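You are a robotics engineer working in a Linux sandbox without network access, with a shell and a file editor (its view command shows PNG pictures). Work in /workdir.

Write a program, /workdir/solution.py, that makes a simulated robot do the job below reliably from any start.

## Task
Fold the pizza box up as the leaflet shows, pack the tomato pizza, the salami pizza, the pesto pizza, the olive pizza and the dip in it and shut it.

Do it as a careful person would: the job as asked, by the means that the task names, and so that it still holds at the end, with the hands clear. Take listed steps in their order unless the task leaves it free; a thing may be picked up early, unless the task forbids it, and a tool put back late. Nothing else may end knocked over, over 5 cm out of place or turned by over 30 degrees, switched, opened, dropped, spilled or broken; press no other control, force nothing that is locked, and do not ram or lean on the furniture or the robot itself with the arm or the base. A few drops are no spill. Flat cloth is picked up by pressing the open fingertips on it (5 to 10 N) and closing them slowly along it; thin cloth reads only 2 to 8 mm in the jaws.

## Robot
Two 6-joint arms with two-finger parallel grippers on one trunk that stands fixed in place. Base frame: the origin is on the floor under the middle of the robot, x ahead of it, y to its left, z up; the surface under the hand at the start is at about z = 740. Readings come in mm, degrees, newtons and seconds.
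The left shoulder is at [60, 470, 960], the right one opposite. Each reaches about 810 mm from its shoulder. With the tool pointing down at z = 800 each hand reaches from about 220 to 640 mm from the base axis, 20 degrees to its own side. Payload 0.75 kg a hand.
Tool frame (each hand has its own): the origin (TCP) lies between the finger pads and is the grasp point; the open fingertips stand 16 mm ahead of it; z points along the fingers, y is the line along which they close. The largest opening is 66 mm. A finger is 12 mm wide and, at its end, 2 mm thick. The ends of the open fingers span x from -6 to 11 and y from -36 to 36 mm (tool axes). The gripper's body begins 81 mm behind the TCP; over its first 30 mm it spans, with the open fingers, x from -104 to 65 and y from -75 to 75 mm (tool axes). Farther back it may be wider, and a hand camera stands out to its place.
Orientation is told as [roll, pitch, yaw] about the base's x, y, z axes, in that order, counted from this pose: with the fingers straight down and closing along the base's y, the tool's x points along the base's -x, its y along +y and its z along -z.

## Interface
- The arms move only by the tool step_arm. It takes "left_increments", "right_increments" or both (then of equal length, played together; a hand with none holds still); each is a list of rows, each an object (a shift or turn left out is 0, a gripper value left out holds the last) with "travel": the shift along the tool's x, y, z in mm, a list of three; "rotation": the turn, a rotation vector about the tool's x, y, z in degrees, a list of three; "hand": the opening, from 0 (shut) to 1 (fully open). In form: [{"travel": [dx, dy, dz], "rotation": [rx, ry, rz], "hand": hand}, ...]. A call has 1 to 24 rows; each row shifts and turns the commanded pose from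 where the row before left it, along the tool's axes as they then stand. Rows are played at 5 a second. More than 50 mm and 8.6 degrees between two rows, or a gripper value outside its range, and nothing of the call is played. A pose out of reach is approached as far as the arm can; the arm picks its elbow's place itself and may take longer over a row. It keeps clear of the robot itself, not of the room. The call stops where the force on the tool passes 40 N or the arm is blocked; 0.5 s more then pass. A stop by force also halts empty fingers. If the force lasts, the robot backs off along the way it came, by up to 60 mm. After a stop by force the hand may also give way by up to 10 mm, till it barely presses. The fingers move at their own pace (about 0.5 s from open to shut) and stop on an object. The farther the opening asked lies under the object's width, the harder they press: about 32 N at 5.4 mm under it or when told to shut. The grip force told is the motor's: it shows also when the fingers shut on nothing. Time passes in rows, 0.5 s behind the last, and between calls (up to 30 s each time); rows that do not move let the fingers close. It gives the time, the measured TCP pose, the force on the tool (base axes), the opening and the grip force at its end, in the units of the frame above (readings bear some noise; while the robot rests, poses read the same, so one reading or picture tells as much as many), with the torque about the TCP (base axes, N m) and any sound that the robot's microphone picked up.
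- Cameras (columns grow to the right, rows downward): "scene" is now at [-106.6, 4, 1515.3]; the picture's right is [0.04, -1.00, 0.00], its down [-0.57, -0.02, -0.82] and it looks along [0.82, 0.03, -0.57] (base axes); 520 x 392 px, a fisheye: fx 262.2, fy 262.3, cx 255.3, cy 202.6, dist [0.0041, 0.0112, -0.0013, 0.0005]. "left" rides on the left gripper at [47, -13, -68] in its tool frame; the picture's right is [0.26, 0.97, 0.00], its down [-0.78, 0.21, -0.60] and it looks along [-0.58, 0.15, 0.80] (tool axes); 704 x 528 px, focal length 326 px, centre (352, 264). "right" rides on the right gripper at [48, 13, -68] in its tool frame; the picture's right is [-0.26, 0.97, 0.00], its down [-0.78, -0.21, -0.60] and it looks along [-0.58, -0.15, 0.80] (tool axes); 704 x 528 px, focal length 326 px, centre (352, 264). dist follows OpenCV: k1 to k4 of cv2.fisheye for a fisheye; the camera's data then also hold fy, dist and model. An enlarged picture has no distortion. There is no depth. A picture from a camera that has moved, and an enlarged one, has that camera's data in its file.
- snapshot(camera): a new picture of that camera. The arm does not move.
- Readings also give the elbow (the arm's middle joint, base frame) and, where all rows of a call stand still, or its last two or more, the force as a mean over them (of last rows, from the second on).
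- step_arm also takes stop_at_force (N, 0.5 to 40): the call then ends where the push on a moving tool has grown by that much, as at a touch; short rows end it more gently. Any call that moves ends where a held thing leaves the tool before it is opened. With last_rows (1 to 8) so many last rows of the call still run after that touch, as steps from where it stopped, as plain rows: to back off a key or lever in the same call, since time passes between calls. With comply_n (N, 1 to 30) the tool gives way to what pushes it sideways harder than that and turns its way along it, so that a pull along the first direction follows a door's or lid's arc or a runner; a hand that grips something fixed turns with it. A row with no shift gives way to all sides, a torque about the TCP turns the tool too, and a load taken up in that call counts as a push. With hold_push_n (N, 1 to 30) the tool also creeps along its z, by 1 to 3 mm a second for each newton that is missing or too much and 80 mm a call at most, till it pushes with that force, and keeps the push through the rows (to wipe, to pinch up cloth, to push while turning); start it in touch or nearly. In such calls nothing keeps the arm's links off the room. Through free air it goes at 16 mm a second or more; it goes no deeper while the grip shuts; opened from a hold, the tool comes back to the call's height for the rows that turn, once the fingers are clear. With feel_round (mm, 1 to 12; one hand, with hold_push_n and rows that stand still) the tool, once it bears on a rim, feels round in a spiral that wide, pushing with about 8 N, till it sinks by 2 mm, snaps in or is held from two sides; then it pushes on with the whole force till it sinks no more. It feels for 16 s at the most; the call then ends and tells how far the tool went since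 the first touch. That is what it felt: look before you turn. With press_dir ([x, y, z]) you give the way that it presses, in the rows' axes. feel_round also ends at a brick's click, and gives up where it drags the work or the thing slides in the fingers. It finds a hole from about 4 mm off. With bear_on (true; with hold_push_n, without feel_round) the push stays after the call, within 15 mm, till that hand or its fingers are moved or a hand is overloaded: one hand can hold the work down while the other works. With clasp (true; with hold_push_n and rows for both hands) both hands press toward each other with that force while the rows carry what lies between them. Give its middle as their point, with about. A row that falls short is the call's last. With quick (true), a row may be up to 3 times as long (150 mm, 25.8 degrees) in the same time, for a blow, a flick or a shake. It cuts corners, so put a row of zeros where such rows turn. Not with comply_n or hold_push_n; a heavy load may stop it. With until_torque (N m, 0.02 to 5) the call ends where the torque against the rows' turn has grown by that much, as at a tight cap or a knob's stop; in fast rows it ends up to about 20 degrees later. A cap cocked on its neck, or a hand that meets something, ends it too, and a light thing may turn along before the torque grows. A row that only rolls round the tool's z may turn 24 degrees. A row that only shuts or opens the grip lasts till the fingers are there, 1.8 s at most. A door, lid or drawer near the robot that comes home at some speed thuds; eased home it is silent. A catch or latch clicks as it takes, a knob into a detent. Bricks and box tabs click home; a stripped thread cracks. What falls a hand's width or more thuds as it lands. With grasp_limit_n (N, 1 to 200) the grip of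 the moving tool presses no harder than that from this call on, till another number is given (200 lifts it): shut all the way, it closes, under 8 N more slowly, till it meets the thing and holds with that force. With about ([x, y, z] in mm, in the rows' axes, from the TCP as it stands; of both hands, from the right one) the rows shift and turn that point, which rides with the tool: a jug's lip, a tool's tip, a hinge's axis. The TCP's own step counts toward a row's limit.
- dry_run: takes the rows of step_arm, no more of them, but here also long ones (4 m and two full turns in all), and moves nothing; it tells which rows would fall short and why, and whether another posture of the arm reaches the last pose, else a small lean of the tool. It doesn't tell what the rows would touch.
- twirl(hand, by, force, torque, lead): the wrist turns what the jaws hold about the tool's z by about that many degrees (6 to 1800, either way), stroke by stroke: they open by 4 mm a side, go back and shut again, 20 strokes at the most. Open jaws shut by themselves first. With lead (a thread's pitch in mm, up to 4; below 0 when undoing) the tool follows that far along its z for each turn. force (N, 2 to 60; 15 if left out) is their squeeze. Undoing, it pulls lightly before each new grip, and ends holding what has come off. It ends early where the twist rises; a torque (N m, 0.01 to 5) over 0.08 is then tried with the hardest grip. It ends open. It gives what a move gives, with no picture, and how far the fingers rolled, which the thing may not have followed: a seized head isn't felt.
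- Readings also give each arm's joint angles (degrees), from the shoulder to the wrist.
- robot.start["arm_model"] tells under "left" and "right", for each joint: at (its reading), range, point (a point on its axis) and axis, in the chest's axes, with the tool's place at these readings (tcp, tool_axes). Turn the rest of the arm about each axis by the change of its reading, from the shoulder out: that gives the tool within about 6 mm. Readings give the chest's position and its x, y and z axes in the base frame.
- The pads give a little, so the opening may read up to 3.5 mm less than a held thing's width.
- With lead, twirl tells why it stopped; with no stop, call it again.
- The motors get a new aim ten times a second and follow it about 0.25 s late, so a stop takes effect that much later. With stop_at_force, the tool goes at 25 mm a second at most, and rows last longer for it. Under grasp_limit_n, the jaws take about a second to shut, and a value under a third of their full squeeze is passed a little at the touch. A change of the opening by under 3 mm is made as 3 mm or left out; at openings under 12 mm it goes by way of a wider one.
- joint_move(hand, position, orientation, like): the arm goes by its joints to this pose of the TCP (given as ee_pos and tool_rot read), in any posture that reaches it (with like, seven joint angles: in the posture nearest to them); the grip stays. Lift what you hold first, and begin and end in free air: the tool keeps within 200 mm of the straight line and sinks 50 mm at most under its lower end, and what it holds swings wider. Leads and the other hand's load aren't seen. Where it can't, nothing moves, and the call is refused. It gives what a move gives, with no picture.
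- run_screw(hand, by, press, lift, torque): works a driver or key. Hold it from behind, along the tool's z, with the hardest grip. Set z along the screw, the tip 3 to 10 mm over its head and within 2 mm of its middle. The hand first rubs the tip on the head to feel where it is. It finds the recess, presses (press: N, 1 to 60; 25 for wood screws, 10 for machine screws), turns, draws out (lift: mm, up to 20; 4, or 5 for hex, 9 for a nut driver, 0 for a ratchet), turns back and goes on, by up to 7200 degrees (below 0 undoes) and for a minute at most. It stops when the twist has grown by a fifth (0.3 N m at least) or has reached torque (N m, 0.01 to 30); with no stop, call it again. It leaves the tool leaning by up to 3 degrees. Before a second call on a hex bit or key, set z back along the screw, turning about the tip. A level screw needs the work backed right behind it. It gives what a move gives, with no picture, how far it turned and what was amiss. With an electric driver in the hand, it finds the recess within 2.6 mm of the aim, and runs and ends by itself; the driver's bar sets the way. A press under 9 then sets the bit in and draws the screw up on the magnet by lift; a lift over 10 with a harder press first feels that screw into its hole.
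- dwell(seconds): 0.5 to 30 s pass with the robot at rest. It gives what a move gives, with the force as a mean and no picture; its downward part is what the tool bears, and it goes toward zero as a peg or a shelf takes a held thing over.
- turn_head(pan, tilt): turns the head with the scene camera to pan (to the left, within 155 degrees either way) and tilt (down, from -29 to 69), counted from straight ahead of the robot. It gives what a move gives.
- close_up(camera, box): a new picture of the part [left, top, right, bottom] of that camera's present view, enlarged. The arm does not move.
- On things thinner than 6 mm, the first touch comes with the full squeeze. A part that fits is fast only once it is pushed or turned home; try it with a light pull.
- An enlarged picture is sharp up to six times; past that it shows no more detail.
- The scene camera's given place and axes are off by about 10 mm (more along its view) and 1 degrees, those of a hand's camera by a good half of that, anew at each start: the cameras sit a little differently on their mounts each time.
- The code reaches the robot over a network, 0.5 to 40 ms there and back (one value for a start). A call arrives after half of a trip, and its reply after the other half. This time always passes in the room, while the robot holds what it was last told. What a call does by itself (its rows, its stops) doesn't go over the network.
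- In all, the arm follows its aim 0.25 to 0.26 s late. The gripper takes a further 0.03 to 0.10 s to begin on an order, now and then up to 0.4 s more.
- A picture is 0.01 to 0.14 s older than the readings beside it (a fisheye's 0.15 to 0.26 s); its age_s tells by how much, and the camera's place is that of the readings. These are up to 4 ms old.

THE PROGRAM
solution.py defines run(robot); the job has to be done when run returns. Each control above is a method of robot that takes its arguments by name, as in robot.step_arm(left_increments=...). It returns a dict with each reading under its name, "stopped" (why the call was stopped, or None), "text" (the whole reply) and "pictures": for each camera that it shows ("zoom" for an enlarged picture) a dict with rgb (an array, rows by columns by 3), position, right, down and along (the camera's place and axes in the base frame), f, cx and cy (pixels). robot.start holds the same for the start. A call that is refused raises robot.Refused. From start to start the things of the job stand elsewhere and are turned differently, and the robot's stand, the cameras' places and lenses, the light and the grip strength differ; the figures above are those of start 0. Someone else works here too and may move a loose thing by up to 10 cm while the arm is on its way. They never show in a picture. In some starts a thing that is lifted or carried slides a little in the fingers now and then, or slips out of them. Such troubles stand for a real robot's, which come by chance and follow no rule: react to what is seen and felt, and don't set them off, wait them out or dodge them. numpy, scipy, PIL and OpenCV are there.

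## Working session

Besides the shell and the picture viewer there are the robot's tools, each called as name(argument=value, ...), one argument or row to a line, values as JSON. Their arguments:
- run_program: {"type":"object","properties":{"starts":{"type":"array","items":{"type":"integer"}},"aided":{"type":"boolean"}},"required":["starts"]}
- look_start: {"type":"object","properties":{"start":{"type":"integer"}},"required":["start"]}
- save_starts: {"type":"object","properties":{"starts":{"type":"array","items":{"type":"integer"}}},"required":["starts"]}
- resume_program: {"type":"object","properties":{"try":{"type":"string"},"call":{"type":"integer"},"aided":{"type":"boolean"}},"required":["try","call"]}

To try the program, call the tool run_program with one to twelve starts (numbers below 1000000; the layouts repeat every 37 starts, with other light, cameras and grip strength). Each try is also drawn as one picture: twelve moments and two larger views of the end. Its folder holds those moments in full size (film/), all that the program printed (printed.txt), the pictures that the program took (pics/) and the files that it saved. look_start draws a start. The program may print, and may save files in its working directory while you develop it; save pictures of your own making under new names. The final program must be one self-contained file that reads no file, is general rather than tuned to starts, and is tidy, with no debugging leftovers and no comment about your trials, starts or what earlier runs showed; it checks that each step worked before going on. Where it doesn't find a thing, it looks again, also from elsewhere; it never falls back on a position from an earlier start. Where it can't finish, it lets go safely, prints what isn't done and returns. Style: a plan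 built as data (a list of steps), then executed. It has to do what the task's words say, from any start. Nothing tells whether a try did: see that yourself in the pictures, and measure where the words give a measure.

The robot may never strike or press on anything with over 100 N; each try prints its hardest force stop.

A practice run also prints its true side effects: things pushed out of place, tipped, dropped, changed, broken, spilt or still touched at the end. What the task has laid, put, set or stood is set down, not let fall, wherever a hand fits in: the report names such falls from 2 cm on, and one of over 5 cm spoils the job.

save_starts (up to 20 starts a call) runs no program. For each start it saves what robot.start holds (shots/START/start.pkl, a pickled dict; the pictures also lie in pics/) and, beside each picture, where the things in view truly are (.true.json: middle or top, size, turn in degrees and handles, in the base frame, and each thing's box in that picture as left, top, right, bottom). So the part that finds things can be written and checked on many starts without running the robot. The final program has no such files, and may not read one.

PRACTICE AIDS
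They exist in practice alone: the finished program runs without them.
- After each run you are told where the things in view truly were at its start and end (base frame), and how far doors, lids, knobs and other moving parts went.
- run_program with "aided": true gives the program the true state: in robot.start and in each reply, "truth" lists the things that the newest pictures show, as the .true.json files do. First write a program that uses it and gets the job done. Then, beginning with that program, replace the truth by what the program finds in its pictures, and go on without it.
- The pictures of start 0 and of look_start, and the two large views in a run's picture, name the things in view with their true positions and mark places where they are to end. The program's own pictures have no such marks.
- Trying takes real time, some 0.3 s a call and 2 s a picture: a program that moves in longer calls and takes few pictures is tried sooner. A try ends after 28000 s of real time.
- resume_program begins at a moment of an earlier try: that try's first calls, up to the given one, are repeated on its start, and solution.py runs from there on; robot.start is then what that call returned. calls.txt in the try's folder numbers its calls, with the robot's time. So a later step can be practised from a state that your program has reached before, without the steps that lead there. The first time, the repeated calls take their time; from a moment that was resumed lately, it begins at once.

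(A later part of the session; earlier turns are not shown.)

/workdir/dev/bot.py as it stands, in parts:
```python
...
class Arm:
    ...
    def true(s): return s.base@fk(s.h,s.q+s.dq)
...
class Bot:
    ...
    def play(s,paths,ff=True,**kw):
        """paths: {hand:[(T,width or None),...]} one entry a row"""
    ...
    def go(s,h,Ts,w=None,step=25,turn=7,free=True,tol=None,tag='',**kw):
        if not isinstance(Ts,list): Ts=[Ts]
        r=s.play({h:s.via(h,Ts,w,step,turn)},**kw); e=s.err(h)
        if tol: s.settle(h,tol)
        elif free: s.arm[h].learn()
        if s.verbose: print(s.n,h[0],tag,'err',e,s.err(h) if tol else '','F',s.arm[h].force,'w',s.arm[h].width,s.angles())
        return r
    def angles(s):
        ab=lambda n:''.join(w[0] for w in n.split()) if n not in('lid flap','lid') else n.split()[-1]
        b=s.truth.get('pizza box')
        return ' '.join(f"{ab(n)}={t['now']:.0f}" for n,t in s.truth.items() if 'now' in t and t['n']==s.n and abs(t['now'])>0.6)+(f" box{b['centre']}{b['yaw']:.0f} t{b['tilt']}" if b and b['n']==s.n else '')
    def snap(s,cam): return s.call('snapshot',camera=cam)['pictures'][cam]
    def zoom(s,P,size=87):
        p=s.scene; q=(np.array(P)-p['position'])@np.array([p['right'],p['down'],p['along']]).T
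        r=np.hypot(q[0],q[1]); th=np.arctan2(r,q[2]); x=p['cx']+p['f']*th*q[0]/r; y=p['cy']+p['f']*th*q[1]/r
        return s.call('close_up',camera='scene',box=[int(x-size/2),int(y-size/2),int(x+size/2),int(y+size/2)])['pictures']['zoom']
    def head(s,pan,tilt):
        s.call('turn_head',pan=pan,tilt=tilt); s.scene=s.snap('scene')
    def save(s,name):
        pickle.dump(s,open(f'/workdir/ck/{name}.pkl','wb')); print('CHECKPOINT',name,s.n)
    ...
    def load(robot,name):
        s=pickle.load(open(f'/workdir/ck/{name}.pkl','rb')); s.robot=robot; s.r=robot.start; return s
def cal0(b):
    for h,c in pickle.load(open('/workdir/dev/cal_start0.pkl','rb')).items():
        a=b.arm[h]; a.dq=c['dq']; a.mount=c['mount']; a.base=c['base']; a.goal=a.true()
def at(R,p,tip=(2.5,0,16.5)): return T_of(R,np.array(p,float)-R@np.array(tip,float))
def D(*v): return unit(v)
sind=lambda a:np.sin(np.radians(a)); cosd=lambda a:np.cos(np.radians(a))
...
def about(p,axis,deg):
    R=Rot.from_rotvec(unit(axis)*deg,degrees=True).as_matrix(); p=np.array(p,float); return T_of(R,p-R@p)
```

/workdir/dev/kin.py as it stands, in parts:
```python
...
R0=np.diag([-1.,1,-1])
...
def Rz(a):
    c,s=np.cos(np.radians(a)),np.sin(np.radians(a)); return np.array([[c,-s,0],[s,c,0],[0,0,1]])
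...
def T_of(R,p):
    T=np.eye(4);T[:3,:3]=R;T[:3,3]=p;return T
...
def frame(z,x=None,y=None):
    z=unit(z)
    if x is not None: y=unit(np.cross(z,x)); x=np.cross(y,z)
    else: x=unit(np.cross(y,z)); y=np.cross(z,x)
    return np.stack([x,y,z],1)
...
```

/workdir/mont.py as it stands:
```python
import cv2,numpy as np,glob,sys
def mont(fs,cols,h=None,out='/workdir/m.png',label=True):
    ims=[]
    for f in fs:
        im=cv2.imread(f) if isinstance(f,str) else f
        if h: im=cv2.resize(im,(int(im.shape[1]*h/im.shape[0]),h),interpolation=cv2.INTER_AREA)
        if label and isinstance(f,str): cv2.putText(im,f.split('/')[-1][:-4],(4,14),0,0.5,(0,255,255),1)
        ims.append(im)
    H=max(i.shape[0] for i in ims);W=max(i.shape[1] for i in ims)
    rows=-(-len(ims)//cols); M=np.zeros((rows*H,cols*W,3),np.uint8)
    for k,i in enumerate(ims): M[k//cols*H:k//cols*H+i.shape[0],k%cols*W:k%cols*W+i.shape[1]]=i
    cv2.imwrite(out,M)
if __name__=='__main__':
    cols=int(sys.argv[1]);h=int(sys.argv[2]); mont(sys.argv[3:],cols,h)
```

View /workdir/m.png

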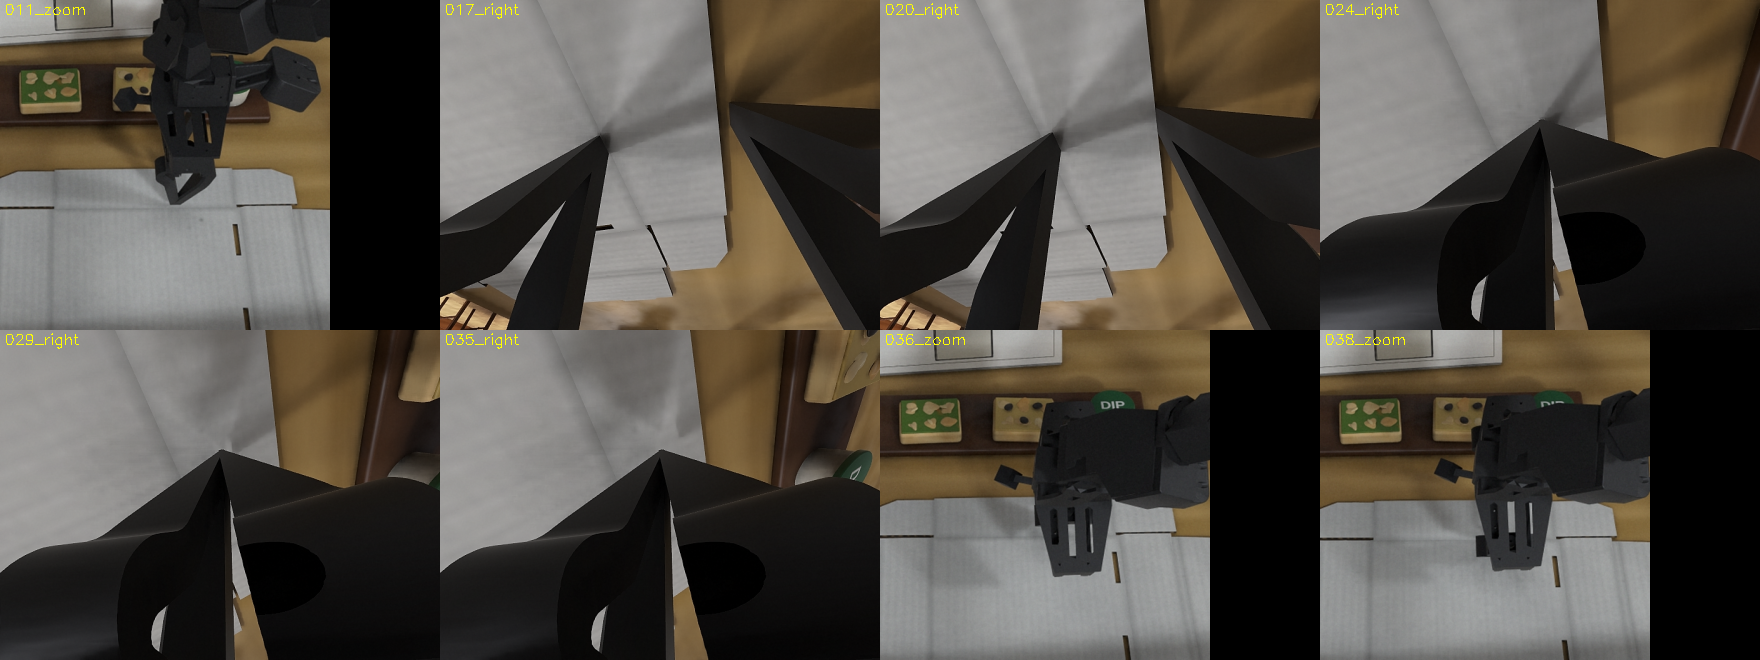

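```bash
cd /workdir && ls && ls dev ck runs && cat dev/kin.py && cat dev/bot.py
```

```text
cal0.pkl
cal0b.pkl
cal1.py
cal2.py
cal3.py
cal4.py
ck
dev
fr.py
fr2.py
geo.py
gv.py
last.sh
lib0.py
m.png
m2.png
mont.py
pics
poses20.npy
rect.py
runs
shots
solution.py
start0
summ.py
ck:
a.pkl

dev:
__pycache__
bot.py
cal.py
cal_start0.pkl
kin.py
vis0.py

runs:
002_start0
003_start0
004_start0
005_start0
006_start0
007_start0
008_start0
009_start0
009_start1
010_start0
011_start0
012_start0
013_start0
014_start0
import numpy as np
from scipy.spatial.transform import Rotation as Rot
R0=np.diag([-1.,1,-1])
SIDE={'left':-1,'right':1}
def rot_of(rpy): return Rot.from_euler('xyz',rpy,degrees=True).as_matrix()@R0
def rpy_of(R): return Rot.from_matrix(R@R0.T).as_euler('xyz',degrees=True)
def Rz(a):
    c,s=np.cos(np.radians(a)),np.sin(np.radians(a)); return np.array([[c,-s,0],[s,c,0],[0,0,1]])
def Ry(a):
    c,s=np.cos(np.radians(a)),np.sin(np.radians(a)); return np.array([[c,0,s],[0,1,0],[-s,0,c]])
def Rx(a):
    c,s=np.cos(np.radians(a)),np.sin(np.radians(a)); return np.array([[1,0,0],[0,c,-s],[0,s,c]])
def unit(v): v=np.array(v,float); return v/np.linalg.norm(v)
def T_of(R,p):
    T=np.eye(4);T[:3,:3]=R;T[:3,3]=p;return T
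def fk(h,q,full=False):
    s=SIDE[h]; sh=np.array([60,-470.*s,960])
    A=Rz(s*q[0]); B=A@Ry(q[1]); el=sh+B@[60,0,300]
    C=B@Ry(q[2]); wr=el+C@[0,0,300]
    D=C@Rz(s*q[3]); E=D@Ry(q[4]); F=E@Rz(s*q[5]); p=wr+F@[0,0,200]
    if full: return T_of(F,p),np.array([sh,sh,el,wr,wr,wr]),np.array([[0,0,s],A[:,1],A[:,1],s*C[:,2],D[:,1],s*E[:,2]])
    return T_of(F,p)
LIM=np.array([[-175,175],[-104,70],[2,178],[-175,175],[-105,126],[-175,175]])
def ik(h,T,flip=False):
    s=SIDE[h]; w=T[:3,3]-200*T[:3,2]-[60,-470.*s,960]
    az=np.degrees(np.arctan2(w[1],w[0])); r=np.hypot(w[0],w[1]); d=np.hypot(r,w[2]); L=np.hypot(60,300)
    c=(d*d-L*L-9e4)/(600*L)
    if abs(c)>1: return None
    b=np.arccos(c); up=np.degrees(np.arctan2(r,w[2])-np.arctan2(300*np.sin(b),L+300*np.cos(b)))
    q2=up-11.31; q4=np.degrees(b)+11.31
    M=(Rz(az)@Ry(q2+q4)).T@T[:3,:3]
    g=-1 if flip else 1
    q6=g*np.degrees(np.arccos(np.clip(M[2,2],-1,1))); q5=np.degrees(np.arctan2(g*M[1,2],g*M[0,2])); q7=np.degrees(np.arctan2(g*M[2,1],-g*M[2,0]))
    return np.array([s*az,q2,q4,s*q5,q6,s*q7])
def margin(h,T):
    q=ik(h,T)
    if q is None: return -99
    return min((q-LIM[:,0]).min(),(LIM[:,1]-q).min(),q[2]-20)
def frame(z,x=None,y=None):
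    z=unit(z)
    if x is not None: y=unit(np.cross(z,x)); x=np.cross(y,z)
    else: x=unit(np.cross(y,z)); y=np.cross(z,x)
    return np.stack([x,y,z],1)
def q6(r,h): return np.delete(np.array(r[h+'_joint angles'],float),2)
def pose(r,h): return T_of(rot_of(r[h+'_tool_rot']),r[h+'_ee_pos'])
def interp(A,B,t):
    rv=Rot.from_matrix(A[:3,:3].T@B[:3,:3]).as_rotvec()
    return T_of(A[:3,:3]@Rot.from_rotvec(rv*t).as_matrix(),A[:3,3]+(B[:3,3]-A[:3,3])*t)
def dist(A,B):
    return np.linalg.norm(A[:3,3]-B[:3,3]),np.degrees(np.linalg.norm(Rot.from_matrix(A[:3,:3].T@B[:3,:3]).as_rotvec()))
def row(A,B):
    D=np.linalg.inv(A)@B
    return {'travel':[float(v) for v in D[:3,3]],'rotation':[float(v) for v in Rot.from_matrix(D[:3,:3]).as_rotvec(degrees=True)]}
from kin import *
import pickle
np.set_printoptions(precision=1,suppress=True,linewidth=200)
inv=np.linalg.inv
def load_on_shoulder(h,q):
    T,P,A=fk(h,q,True)
    return np.cross(1.9*(P[2]-P[1])+1.3*(P[3]-P[2])+100*T[:3,2]-15*T[:3,0],[0,0,-0.0098])@A[1]
def band(h,q):
    g=load_on_shoulder(h,q)
    return np.array([0,0.2*(g-5),0,0,0,0]),np.array([0.17,0.55+0.09*g,0.47,0.15,0.25,0.15])
def near_ik(h,T,q0):
    best=None
    for flip in (False,True):
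        q=ik(h,T,flip)
        if q is None: raise ValueError(f'{h} out of reach {T[:3,3]}')
        if best is None or abs(q-q0).sum()<abs(best-q0).sum(): best=q
    return best
class Arm:
    def __init__(s,h,r):
        s.h=h; s.cmd=pose(r,h); s.q=q6(r,h); s.q=near_ik(h,s.cmd,s.q); s.qd=s.q.copy(); s.sense=np.zeros(6); s.bias=np.zeros(6)
        s.dq=np.zeros(6); s.base=np.eye(4); s.mount=None; s.width=r[h+'_width']; s.grip=s.width; s.goal=s.true()
    def true(s): return s.base@fk(s.h,s.q+s.dq)
    def joints(s,T): return near_ik(s.h,inv(s.base)@T,s.qd+s.dq)-s.dq
    def aim(s,T,ff=True):
        q=s.joints(T); d=q-s.qd
        if ff: s.sense=np.clip(s.sense+d/0.04,-1,1)
        s.qd=q; s.goal=T; mid,half=band(s.h,q)
        return fk(s.h,q-mid+s.sense*half-s.bias)
    def read(s,r):
        s.q=near_ik(s.h,pose(r,s.h),q6(r,s.h)); s.width=r[s.h+'_width']; s.force=np.array(r[s.h+'_force'])
    def learn(s):
        s.bias=s.bias+np.clip((s.q-s.qd)*(abs(s.sense)>0.9)*0.7,-0.6,0.6)
class Bot:
    def __init__(s,robot):
        s.robot=robot; s.r=robot.start; s.arm={h:Arm(h,s.r) for h in SIDE}; s.n=0; s.truth={}; s.note(s.r); s.verbose=True
    def __getstate__(s): return {k:v for k,v in s.__dict__.items() if k not in('robot','r')}
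    def note(s,r):
        for t in r.get('truth') or []: s.truth[t['name'].replace('pizza box ','')]=dict(t,n=s.n)
    def call(s,name,**kw):
        r=getattr(s.robot,name)(**kw); s.n+=1; s.note(r)
        if 'left_ee_pos' in r:
            s.r=r
            for a in s.arm.values(): a.read(r)
        return r
    def play(s,paths,ff=True,**kw):
        """paths: {hand:[(T,width or None),...]} one entry a row"""
        n=max(len(p) for p in paths.values()); rows={h:[] for h in paths}; cmds={h:[] for h in paths}
        for i in range(n):
            nxt={}
            for h,p in paths.items():
                a=s.arm[h]; T,w=p[min(i,len(p)-1)]
                nxt[h]=(a.cmd,a.aim(T,ff) if i<len(p) and T is not None else a.cmd,w)
            m=max(int(max(dist(A,B)[0]/48,dist(A,B)[1]/8.4))+1 for A,B,w in nxt.values())
            for h,(A,B,w) in nxt.items():
                a=s.arm[h]
                for k in range(m):
                    rw=row(interp(A,B,k/m),interp(A,B,(k+1)/m))
                    if w is not None: rw['hand']=float(np.clip(w/66,0,1)); a.grip=w
                    rows[h].append(rw)
                a.cmd=B
        n=len(next(iter(rows.values()))); k=-(-n//24); size=-(-n//k)
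        for i in range(0,n,size):
            r=s.call('step_arm',**{h+'_increments':v[i:i+size] for h,v in rows.items()},**kw)
            extra=[x for x in r['text'].split('\n') if not x.startswith(('left_','right_','chest','head','clock','left joints','right joints','hardest','stops so far','stopped in'))]
            if extra: print('  #',s.n,extra)
            if r['stopped']:
                print('STOPPED',r['stopped'])
                for h in paths:
                    a=s.arm[h]; a.cmd=pose(r,h); a.qd=a.q.copy(); a.sense[:]=0; a.goal=a.true()
                break
        return r
    def line(s,h,T,w=None,step=25,turn=7,start=None):
        A=s.arm[h].goal if start is None else start; d,a=dist(A,T); n=int(max(d/step,a/turn))+1
        return [(interp(A,T,(i+1)/n),w) for i in range(n)]
    def via(s,h,Ts,w=None,step=25,turn=7):
        out=[];A=None
        for T in Ts: out+=s.line(h,T,w,step,turn,A);A=T
        return out
    def err(s,h):
        a=s.arm[h]; return (a.true()@[0,0,16,1]-a.goal@[0,0,16,1])[:3]
    def settle(s,h,tol=0.7,tries=4):
        a=s.arm[h]
        for i in range(tries):
            a.learn()
            if np.linalg.norm(s.err(h))<tol: break
            a.qd=a.q.copy(); s.play({h:[(a.goal,None)]})
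    def go(s,h,Ts,w=None,step=25,turn=7,free=True,tol=None,tag='',**kw):
        if not isinstance(Ts,list): Ts=[Ts]
        r=s.play({h:s.via(h,Ts,w,step,turn)},**kw); e=s.err(h)
        if tol: s.settle(h,tol)
        elif free: s.arm[h].learn()
        if s.verbose: print(s.n,h[0],tag,'err',e,s.err(h) if tol else '','F',s.arm[h].force,'w',s.arm[h].width,s.angles())
        return r
    def angles(s):
        ab=lambda n:''.join(w[0] for w in n.split()) if n not in('lid flap','lid') else n.split()[-1]
        b=s.truth.get('pizza box')
        return ' '.join(f"{ab(n)}={t['now']:.0f}" for n,t in s.truth.items() if 'now' in t and t['n']==s.n and abs(t['now'])>0.6)+(f" box{b['centre']}{b['yaw']:.0f} t{b['tilt']}" if b and b['n']==s.n else '')
    def snap(s,cam): return s.call('snapshot',camera=cam)['pictures'][cam]
    def zoom(s,P,size=87):
        p=s.scene; q=(np.array(P)-p['position'])@np.array([p['right'],p['down'],p['along']]).T
        r=np.hypot(q[0],q[1]); th=np.arctan2(r,q[2]); x=p['cx']+p['f']*th*q[0]/r; y=p['cy']+p['f']*th*q[1]/r
        return s.call('close_up',camera='scene',box=[int(x-size/2),int(y-size/2),int(x+size/2),int(y+size/2)])['pictures']['zoom']
    def head(s,pan,tilt):
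        s.call('turn_head',pan=pan,tilt=tilt); s.scene=s.snap('scene')
    def save(s,name):
        pickle.dump(s,open(f'/workdir/ck/{name}.pkl','wb')); print('CHECKPOINT',name,s.n)
    @staticmethod
    def load(robot,name):
        s=pickle.load(open(f'/workdir/ck/{name}.pkl','rb')); s.robot=robot; s.r=robot.start; return s
def cal0(b):
    for h,c in pickle.load(open('/workdir/dev/cal_start0.pkl','rb')).items():
        a=b.arm[h]; a.dq=c['dq']; a.mount=c['mount']; a.base=c['base']; a.goal=a.true()
def at(R,p,tip=(2.5,0,16.5)): return T_of(R,np.array(p,float)-R@np.array(tip,float))
def D(*v): return unit(v)
sind=lambda a:np.sin(np.radians(a)); cosd=lambda a:np.cos(np.radians(a))
def boxT(b):
    t=b.truth['pizza box']; return T_of(Rz(t['yaw']),[*t['centre'][:2],740])
def about(p,axis,deg):
    R=Rot.from_rotvec(unit(axis)*deg,degrees=True).as_matrix(); p=np.array(p,float); return T_of(R,p-R@p)
```

```bash
cd /workdir && cat solution.py && cat dev/vis0.py && cat last.sh && cat start0/pics/000_scene.true.json 2>/dev/null | head -100
```

```text
import sys
sys.path.insert(0,'/workdir/dev')
from bot import *
def run(robot):
    b=Bot(robot); cal0(b)
    B=T_of(Rz(-4.34),[361.1,-109.6,740])
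    b.head(-5,55)
    b.go('left',T_of(R0,[300,300,1000]))
    al=3
    R=frame(D(-sind(al),0,-cosd(al)),y=[1,0,0]); w=56; tip=(2.5,-w/2,16.5); v=-30
    b.go('right',B@at(R,[85,v,60],tip),w)
    b.go('right',B@at(R,[85,v,9],tip),w,step=10,tol=0.7)
    look=lambda: b.zoom((B@[110,-30,30,1])[:3])
    look()
    for z in (5,3,1,-1): b.go('right',B@at(R,[85,v,z],tip),step=2,free=False,tag=f'z{z}')
    b.snap('right')
    b.play({'right':[(None,0)]*6},grasp_limit_n=6); print(b.r['right_width'],b.r['right_grasp_force'],b.angles())
    b.snap('right')
    T=at(R,[85,v,-1],tip)
    for th in (3,6,10,15,20,25,30,35,40,45): 
        b.go('right',B@T_of(np.eye(3),[0,0,-4])@about([86.5,0,1.5],[0,-1,0],th)@T_of(np.eye(3),[0,0,4])@T,turn=2,free=False,tag=f'th{th}')
        if th in (10,25): b.snap('right')
    b.snap('right');look()
    b.save('a')
    b.play({'right':[(None,66)]*4});print(b.r['right_width'],b.r['right_grasp_force'],b.angles())
    look()
import numpy as np,cv2
from kin import *
from scipy.optimize import least_squares
HALF=[(64.5,356.5),(76.5,316),(81.5,315),(81.5,308.5),(122.5,292.5),(122.5,195),(116,183),(107,169),(97,158.5),(88,152.5),(81.5,150.5),(81.5,146.3),(89.6,146.3),(123,146.3),(132.7,127),(132.7,90),(135,90),(135,-90),(132.7,-90),(132.7,-129),(123,-148.5),(89.6,-148.5),(88,-142.5),(84.5,-142.5),(81.5,-197),(66,-197),(64,-200.3),(32,-200.3),(30,-197)]
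OUT=np.array(HALF+[(-u,v) for u,v in HALF[::-1]],float)
def samples(step=4):
    P=[];N=[];I=[]
    for i in range(len(OUT)):
        a,b=OUT[i],OUT[(i+1)%len(OUT)];L=np.linalg.norm(b-a)
        if L<9: continue
        d=(b-a)/L
        for t in np.linspace(3,L-3,int(L/step)):
            P.append(a+d*t);N.append([-d[1],d[0]]);I.append(i)
    return np.array(P),np.array(N),np.array(I)
SP,SN,SI=samples()
def camT(p): return T_of(np.array([p['right'],p['down'],p['along']]).T,p['position'])
def ortho(T):
    T=T.copy();T[:3,:3]=Rot.from_matrix(T[:3,:3]).as_matrix();return T
def proj(p,Tc,P):
    q=(P-Tc[:3,3])@Tc[:3,:3]; z=np.maximum(q[...,2],1)
    return np.stack([p['cx']+p['f']*q[...,0]/z,p['cy']+p['f']*q[...,1]/z],-1)
def samp(im,xy):
    return cv2.remap(im,(xy[...,0]-.5).astype(np.float32),(xy[...,1]-.5).astype(np.float32),cv2.INTER_LINEAR,borderValue=np.nan)
def dT(x): return T_of(Rot.from_rotvec(x[:3]/100).as_matrix(),x[3:6])
def edges(p,Tc,rad,z=2.8):
    im=cv2.GaussianBlur(p['rgb'].astype(np.float32),(0,0),0.7)
    P=np.c_[SP,np.full(len(SP),z)]; Q=np.c_[SP+np.c_[SN[:,1],-SN[:,0]],np.full(len(SP),z)]
    a=proj(p,Tc,P); t=proj(p,Tc,Q)-a; t/=np.linalg.norm(t,axis=1,keepdims=True)+1e-9; n=np.c_[-t[:,1],t[:,0]]
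    o=proj(p,Tc,np.c_[SP+SN,P[:,2]])-a; n*=np.sign((o*n).sum(1))[:,None]
    s=np.arange(-rad-6,rad+6.1,0.5)
    v=samp(im,a[:,None]+n[:,None]*s[None,:,None])
    B=v[...,2]; w=(v[...,0]-B)/(v.sum(-1)+10); L=v.mean(-1)
    k=np.arange(12,len(s)-12)
    win=(w[:,k-5]+w[:,k-9])/2; wout=(w[:,k+7]+w[:,k+11])/2
    g=(B[:,k-1]-B[:,k+1])/(B[:,k-5]+10)
    sc=np.nan_to_num(g*(wout-win>0.08)*(L[:,k-5]>55)*(L[:,k+9]>35)*(win<0.12))
    j=sc.argmax(1); r=np.arange(len(j)); best=sc[r,j]
    g=np.nan_to_num(g);jm=np.clip(j,1,len(k)-2); d=(g[r,jm-1]-g[r,jm+1])/(2*(g[r,jm-1]-2*g[r,jm]+g[r,jm+1])-1e-9)
    off=s[k][j]+0.5*np.clip(d,-1,1)
    ok=(best>0.06)&(((P-Tc[:3,3])@Tc[:3,2])>20)
    return P[ok],(a+n*off[:,None])[ok],n[ok],np.nonzero(ok)[0]
def fit(p,Tc):
    for rad in (40,25,15,8,4,3):
        P,m,n,i=edges(p,Tc,rad)
        if len(P)<20: return Tc,None
        f=lambda x:np.r_[((proj(p,Tc@dT(x),P)-m)*n).sum(1),x*0.01*rad/3]
        r=least_squares(f,np.zeros(6),loss='cauchy',f_scale=rad/6)
        Tc=Tc@dT(r.x)
    return Tc,(P,m,n,i,r.fun[:-6])
def draw(p,Tc,e=None):
    im=p['rgb'][...,::-1].copy()
    for q in proj(p,Tc,np.c_[SP,np.full(len(SP),2.8)]):
        if abs(q).max()<3000: cv2.circle(im,(int(q[0]),int(q[1])),1,(0,0,255),-1)
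    if e:
        for q in e[1]: cv2.circle(im,(int(q[0]),int(q[1])),1,(0,255,0),-1)
    return im
#!/bin/bash
# last.sh N cols h : montage of last N pictures of the newest run
d=$(ls -d /workdir/runs/* | sort | tail -1)
python3 /workdir/mont.py ${2:-3} ${3:-400} $(ls $d/pics/*.png | tail -n ${1:-6})
```

View /workdir/start0/pics/000_scene.png

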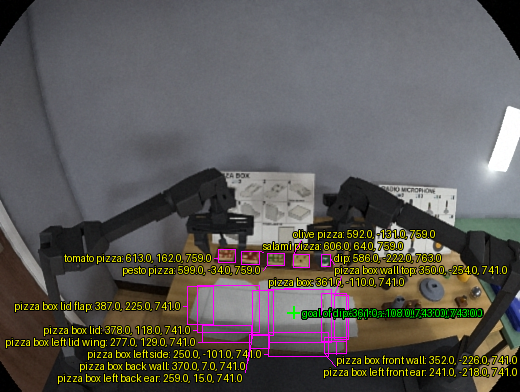

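```bash
cd /workdir && ls runs/014_start0 runs/014_start0/* | head -80; cat runs/014_start0/printed.txt; python3 -c "
import json
d=json.load(open('shots/0/pics/000_scene.true.json')) if __import__('os').path.exists('shots/0/pics/000_scene.true.json') else None
print(d)
"; ls shots/0 shots/0/pics
```

```text
runs/014_start0/calls.txt
runs/014_start0/film.png
runs/014_start0/printed.txt
runs/014_start0/solution.py

runs/014_start0:
calls.txt
film
film.png
pics
printed.txt
solution.py

runs/014_start0/film:
00_0s.png
01_1s.png
02_1s.png
03_7s.png
04_13s.png
05_13s.png
06_22s.png
07_22s.png
08_28s.png
09_34s.png
10_34s.png
11_35s.png

runs/014_start0/pics:
000_left.json
000_left.png
000_right.json
000_right.png
000_scene.json
000_scene.png
002_scene.json
002_scene.png
011_zoom.json
011_zoom.png
017_right.json
017_right.png
020_right.json
020_right.png
024_right.json
024_right.png
029_right.json
029_right.png
035_right.json
035_right.png
036_zoom.json
036_zoom.png
038_zoom.json
038_zoom.png
3 l  err [-0.4  0.5 -0.9]  F [ 3.  -1.4  0.5] w 66.0  box[361.0, -110.0, 741.0]-4 t0
4 r  err [-1.3 -0.5  0.3]  F [-5.  -2.9  0.9] w 56.0  box[361.0, -110.0, 741.0]-4 t0
9 r  err [ 1.3  1.1 -0.7] [1.6 1.2 1.2] F [-2.7 -2.1  0.7] w 56.0  box[361.0, -110.0, 741.0]-4 t0
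11 r z5 err [1.1 1.8 2.5]  F [-1.5 -0.8  1.1] w 56.0  box[361.0, -110.0, 741.0]-4 t0
12 r z3 err [0.8 1.7 2.3]  F [-3.  -0.7  1.3] w 56.0  box[361.0, -110.0, 741.0]-4 t0
13 r z1 err [1.  1.7 2.8]  F [-2.5 -2.9  1.9] w 56.0  box[361.0, -110.0, 741.0]-4 t0
14 r z-1 err [1.2 1.8 4.7]  F [-4.1 -3.9  4.8] w 56.2  box[361.0, -110.0, 741.0]-4 t0
43.9 5.9  box[362.0, -109.0, 742.0]-4 t0
18 r th3 err [0.5 1.3 4.7]  F [ 4.   3.3 -2. ] w 30.9  box[361.0, -109.0, 742.0]-4 t0
19 r th6 err [-0.5  2.   3.8]  F [3.3 2.  0.5] w 13.4  box[362.0, -110.0, 742.0]-4 t0
20 r th10 err [-0.9  1.6  1.6]  F [ 3.7  1.8 -1.1] w 0.0  box[363.0, -110.0, 742.0]-4 t0
22 r th15 err [-2.2  0.8  0.4]  F [ 3.9  2.7 -1.8] w 0.0  box[363.0, -110.0, 742.0]-4 t0
23 r th20 err [-1.9  1.6  0.4]  F [ 3.   3.3 -2. ] w 0.0  box[363.0, -110.0, 742.0]-4 t0
24 r th25 err [-1.5  1.   0.9]  F [ 3.8  2.7 -2.2] w 0.0  box[363.0, -110.0, 742.0]-4 t0
26 r th30 err [-1.7  1.1  0.2]  F [ 2.9  4.  -2. ] w 0.0  box[363.0, -110.0, 742.0]-4 t0
27 r th35 err [0.6 1.4 0.5]  F [ 2.   2.1 -1.3] w 0.0  box[363.0, -110.0, 742.0]-4 t0
  # 28 ['right hand out of reach, approached as far as the arm can: row 3 (row 3: joint 6 at its end (1 is at the shoulder); short by 9.0 mm and 1.0 degrees)']
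28 r th40 err [ 3.2  0.8 -0.4]  F [ 1.3  2.1 -1.8] w 0.0  box[363.0, -110.0, 742.0]-4 t0
  # 29 ['right hand out of reach, approached as far as the arm can: row 1 (row 1: joint 6 at its end (1 is at the shoulder); short by 7.0 mm and 1.0 degrees)']
29 r th45 err [ 4.3  0.7 -1.7]  F [ 0.8  0.9 -0.6] w 0.0  box[363.0, -110.0, 742.0]-4 t0
CHECKPOINT a 31
65.5 0.0  box[359.0, -108.0, 741.0]-5 t0
{'time_s': 0.0, 'things': [{'name': 'pizza box', 'centre': [361.0, -110.0, 741.0], 'size': [173.0, 183.0, 3.0], 'yaw': -4.0, 'tilt': 0, 'foot_top_z': [740.0, 743.0], 'box': [268, 289, 331, 342]}, {'name': 'tomato pizza', 'centre': [613.0, 162.0, 759.0], 'size': [64.0, 52.0, 19.0], 'yaw': -91.0, 'tilt': 0, 'foot_top_z': [750.0, 769.0], 'box': [218, 249, 235, 262]}, {'name': 'pizza box inside', 'top': [361.0, -108.0, 743.0], 'size': [146.0, 146.0], 'yaw': -4.0}, {'name': 'salami pizza', 'centre': [606.0, 64.0, 759.0], 'size': [64.0, 52.0, 19.0], 'yaw': -96.0, 'tilt': 0, 'foot_top_z': [750.0, 769.0], 'box': [241, 251, 259, 264]}, {'name': 'pesto pizza', 'centre': [599.0, -34.0, 759.0], 'size': [64.0, 52.0, 19.0], 'yaw': -92.0, 'tilt': 0, 'foot_top_z': [750.0, 769.0], 'box': [267, 253, 284, 265]}, {'name': 'olive pizza', 'centre': [592.0, -131.0, 759.0], 'size': [64.0, 52.0, 19.0], 'yaw': -97.0, 'tilt': 0, 'foot_top_z': [750.0, 769.0], 'box': [293, 254, 309, 267]}, {'name': 'dip', 'centre': [586.0, -222.0, 763.0], 'size': [46.0, 46.0, 27.0], 'yaw': -94.0, 'tilt': 0, 'foot_top_z': [750.0, 777.0], 'box': [321, 254, 330, 266]}, {'name': 'pizza box lid', 'centre': [378.0, 118.0, 741.0], 'moves': 'turns', 'axis': [1.0, -0.08, 0.0], 'pivot': [372.0, 31.0, 741.0], 'now': 0.0, 'shut_open': [90.0, 0.0], 'box': [197, 285, 259, 332]}, {'name': 'pizza box left lid wing', 'centre': [277.0, 129.0, 741.0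], 'handles': [[264.0, 141.0, 741.0]], 'moves': 'turns', 'axis': [0.08, 1.0, 0.0], 'pivot': [297.0, 124.0, 741.0], 'now': 0.0, 'shut_open': [90.0, 0.0], 'box': [202, 325, 251, 342]}, {'name': 'pizza box front wall', 'centre': [352.0, -226.0, 741.0], 'moves': 'turns', 'axis': [-1.0, 0.08, 0.0], 'pivot': [354.0, -201.0, 741.0], 'now': -0.0, 'shut_open': [90.0, 0.0], 'box': [321, 293, 346, 341]}, {'name': 'pizza box left side', 'centre': [250.0, -101.0, 741.0], 'moves': 'turns', 'axis': [0.08, 1.0, 0.0], 'pivot': [275.0, -103.0, 741.0], 'now': 0.0, 'shut_open': [90.0, 0.0], 'box': [268, 332, 328, 356]}, {'name': 'pizza box back wall', 'centre': [370.0, 7.0, 741.0], 'moves': 'turns', 'axis': [1.0, -0.08, 0.0], 'pivot': [368.0, -18.0, 741.0], 'now': -0.0, 'shut_open': [90.0, 0.0], 'box': [252, 290, 273, 335]}, {'name': 'pizza box left front ear', 'centre': [241.0, -218.0, 741.0], 'handles': [[249.0, -242.0, 741.0]], 'moves': 'turns', 'axis': [-1.0, 0.08, 0.0], 'pivot': [243.0, -189.0, 741.0], 'now': -0.0, 'shut_open': [90.0, 0.0], 'box': [324, 337, 346, 353]}, {'name': 'pizza box wall top', 'centre': [350.0, -254.0, 741.0], 'moves': 'turns', 'axis': [-1.0, 0.08, 0.0], 'pivot': [350.0, -251.0, 741.0], 'now': -0.0, 'shut_open': [90.0, 0.0], 'box': [334, 295, 348, 339]}, {'name': 'pizza box left back ear', 'centre': [259.0, 15.0, 741.0], 'handles': [[270.0, 35.0, 741.0]], 'moves': 'turns', 'axis': [1.0, -0.08, 0.0], 'pivot': [256.0, -13.0, 741.0], 'now': 0.0, 'shut_open': [90.0, 0.0], 'box': [249, 334, 269, 348]}, {'name': 'pizza box lid flap', 'centre': [387.0, 225.0, 741.0], 'handles': [[388.0, 238.0, 741.0]], 'moves': 'turns', 'axis': [1.0, -0.08, 0.0], 'pivot': [385.0, 204.0, 741.0], 'now': 0.0, 'shut_open': [90.0, 0.0], 'box': [187, 286, 213, 324]}]}
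shots/0:
pics
start.pkl

shots/0/pics:
000_left.json
000_left.png
000_left.true.json
000_right.json
000_right.png
000_right.true.json
000_scene.json
000_scene.png
000_scene.true.json
```

```bash
cd /workdir && cat > solution.py <<'E'
import sys
sys.path.insert(0,'/workdir/dev')
from bot import *
def run(robot):
    b=Bot(robot); cal0(b)
    B=T_of(Rz(-4.34),[361.1,-109.6,740])
    b.head(-5,55)
    b.go('left',T_of(R0,[300,300,1000]))
    al=2
    R=frame(D(-sind(al),0,-cosd(al)),y=[1,0,0]); w=64; tip=(2.5,-w/2,16.5); v=-30; uA=77
    R=frame(D(-sind(al),0,-cosd(al)),y=[1,0,0])
    b.go('right',B@at(R,[uA,v,60],tip),w)
    b.go('right',B@at(R,[uA,v,9],tip),w,step=10,tol=0.7)
    look=lambda: b.zoom((B@[110,-30,30,1])[:3])
    for z in (3,-2,-7,-12): b.go('right',B@at(R,[uA,v,z],tip),step=2,free=False,tag=f'z{z}')
    b.snap('right')
    b.play({'right':[(None,0)]*6},grasp_limit_n=7); print(b.r['right_width'],b.r['right_grasp_force'],b.angles())
    b.snap('right')
    w=b.r['right_width']
    T=at(R,[uA+(64-w)/2,v,3],(2.5,-w/2,16.5))
    for th in (3,6,10,15,20,25,30): 
        b.go('right',B@T_of(np.eye(3),[0,0,-15])@about([uA+2,0,3],[0,-1,0],th)@T,turn=2,free=False,tag=f'th{th}')
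        if th in (10,20): b.snap('right')
    b.snap('right');look()
    b.save('a')
    b.play({'right':[(None,66)]*4});print(b.r['right_width'],b.r['right_grasp_force'],b.angles())
    look()
E
```

```text
(no output)
```

run_program(
  starts=[0],
  aided=true,
)

```text
start 0: the program ran to its end; ended at 33 s after 29 calls; force stops 0; side effects: supper box is still touched; picture: runs/015_start0/film.png
truly, at the start (base frame, mm): pizza box middle [361.0, -110.0, 741.0], turned -4.0 degrees; tomato pizza middle [613.0, 162.0, 759.0], turned -91.0 degrees; pizza box inside top [361.0, -108.0, 743.0], turned -4.0 degrees; salami pizza middle [606.0, 64.0, 759.0], turned -96.0 degrees; pesto pizza middle [599.0, -34.0, 759.0], turned -92.0 degrees; olive pizza middle [592.0, -131.0, 759.0], turned -97.0 degrees; dip middle [586.0, -222.0, 763.0], turned -94.0 degrees; pizza box lid middle [378.0, 118.0, 741.0], turned to 0.0 degrees (shut 90.0, open 0.0); pizza box left lid wing middle [277.0, 129.0, 741.0], turned to 0.0 degrees (shut 90.0, open 0.0); pizza box front wall middle [352.0, -226.0, 741.0], turned to -0.0 degrees (shut 90.0, open 0.0); pizza box left side middle [250.0, -101.0, 741.0], turned to 0.0 degrees (shut 90.0, open 0.0); pizza box back wall middle [370.0, 7.0, 741.0], turned to -0.0 degrees (shut 90.0, open 0.0); pizza box left front ear middle [241.0, -218.0, 741.0], turned to -0.0 degrees (shut 90.0, open 0.0); pizza box wall top middle [350.0, -254.0, 741.0], turned to -0.0 degrees (shut 90.0, open 0.0); pizza box left back ear middle [259.0, 15.0, 741.0], turned to 0.0 degrees (shut 90.0, open 0.0); pizza box lid flap middle [387.0, 225.0, 741.0], turned to 0.0 degrees (shut 90.0, open 0.0)
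truly, at the end (base frame, mm): pizza box middle [369.0, -103.0, 741.0], turned -4.0 degrees; tomato pizza middle [613.0, 162.0, 759.0], turned -91.0 degrees; pizza box inside top [369.0, -101.0, 743.0], turned -4.0 degrees; salami pizza middle [606.0, 64.0, 759.0], turned -96.0 degrees; pesto pizza middle [599.0, -34.0, 759.0], turned -92.0 degrees; olive pizza middle [592.0, -131.0, 759.0], turned -97.0 degrees; dip middle [586.0, -222.0, 763.0], turned -94.0 degrees; pizza box right side middle [480.0, -110.0, 742.0], turned to 0.1 degrees (shut 90.0, open 0.0); pizza box right front ear middle [473.0, -227.0, 742.0], turned to 0.1 degrees (shut 90.0, open 0.0); pizza box front wall middle [361.0, -219.0, 742.0], turned to 0.0 degrees (shut 90.0, open 0.0); pizza box wall top middle [360.0, -248.0, 742.0], turned to -0.0 degrees (shut 90.0, open 0.0); pizza box right back ear middle [487.0, 6.0, 742.0], turned to 0.0 degrees (shut 90.0, open 0.0); pizza box inner wall middle [358.0, -276.0, 742.0], turned to -0.0 degrees (shut 90.0, open 0.0); pizza box back wall middle [376.0, 14.0, 741.0], turned to 0.0 degrees (shut 90.0, open 0.0); serving board middle [607.0, -28.0, 745.0], turned -94.0 degrees; pizza box left side middle [257.0, -96.0, 742.0], turned to 0.0 degrees (shut 90.0, open 0.0)
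truly, parts that move: pizza box lid turns from 90 (shut) to 0 (open) degrees: 0 at the start, 0 to 0 on the way, 0 at the end; pizza box left lid wing turns from 90 (shut) to 0 (open) degrees: 0 at the start, 0 to 0 on the way, 0 at the end; pizza box front wall turns from 90 (shut) to 0 (open) degrees: -0 at the start, -0 to -0 on the way, 0 at the end; pizza box left side turns from 90 (shut) to 0 (open) degrees: 0 at the start, 0 to 0 on the way, 0 at the end; pizza box back wall turns from 90 (shut) to 0 (open) degrees: -0 at the start, -0 to -0 on the way, 0 at the end; pizza box left front ear turns from 90 (shut) to 0 (open) degrees: -0 at the start, -0 to -0 on the way, -0 at the end; pizza box wall top turns from 90 (shut) to 0 (open) degrees: -0 at the start, -0 to -0 on the way, -0 at the end; pizza box left back ear turns from 90 (shut) to 0 (open) degrees: 0 at the start, 0 to 0 on the way, 0 at the end
3 l  err [-0.4  0.5 -0.9]  F [ 3.  -1.4  0.5] w 66.0  box[361.0, -110.0, 741.0]-4 t0
4 r  err [-0.6  1.1  0.1]  F [-5.1 -3.   0.6] w 66.0  box[361.0, -110.0, 741.0]-4 t0
9 r  err [ 0.3 -0.5 -0.6] [-0.  -0.  -0.6] F [ 1.3  1.1 -0.6] w 66.0  box[361.0, -110.0, 741.0]-4 t0
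10 r z3 err [0.1 0.8 0.5]  F [-1.1 -1.   2.4] w 66.0  box[361.0, -110.0, 741.0]-4 t0
11 r z-2 err [0.4 1.  5.5]  F [-4.8 -2.7  8.3] w 66.0  box[361.0, -110.0, 741.0]-4 t0
12 r z-7 err [ 2.3  2.5 10.8]  F [-6.6 -6.7 16.4] w 66.0  box[363.0, -108.0, 741.0]-4 t0
13 r z-12 err [ 3.8  4.2 15.7]  F [-7.2 -7.2 17.9] w 66.0  box[364.0, -107.0, 741.0]-4 t0
60.1 5.8  box[368.0, -105.0, 741.0]-4 t0
17 r th3 err [ 3.3  7.4 15.8]  F [-0.7  1.9  3.3] w 43.0  box[373.0, -105.0, 741.0]-3 t0
18 r th6 err [ 3.4  6.9 14.7]  F [0.4 1.1 8.5] w 29.6  box[377.0, -106.0, 741.0]-3 t0
19 r th10 err [ 2.4  7.  12.8]  F [0.7 2.9 6.8] w 16.6  box[381.0, -107.0, 741.0]-2 t0
21 r th15 err [1.9 6.6 8.9]  F [0.5 4.  3.1] w 0.0  box[386.0, -108.0, 741.0]-1 t0
22 r th20 err [2.2 5.8 6.6]  F [3.4 3.2 0.9] w 0.0  box[386.0, -108.0, 741.0]-1 t0
24 r th25 err [0.9 3.5 4.2]  F [ 3.   2.4 -0.2] w 0.0  box[385.0, -109.0, 741.0]-1 t0
25 r th30 err [1.8 2.5 2.4]  F [ 3.1  3.1 -2. ] w 0.0  box[385.0, -110.0, 742.0]-1 t0
CHECKPOINT a 27
65.5 0.0  box[369.0, -103.0, 741.0]-4 t0
```

```bash
cd /workdir && ./last.sh 7 3 400
```

```text
(no output)
```

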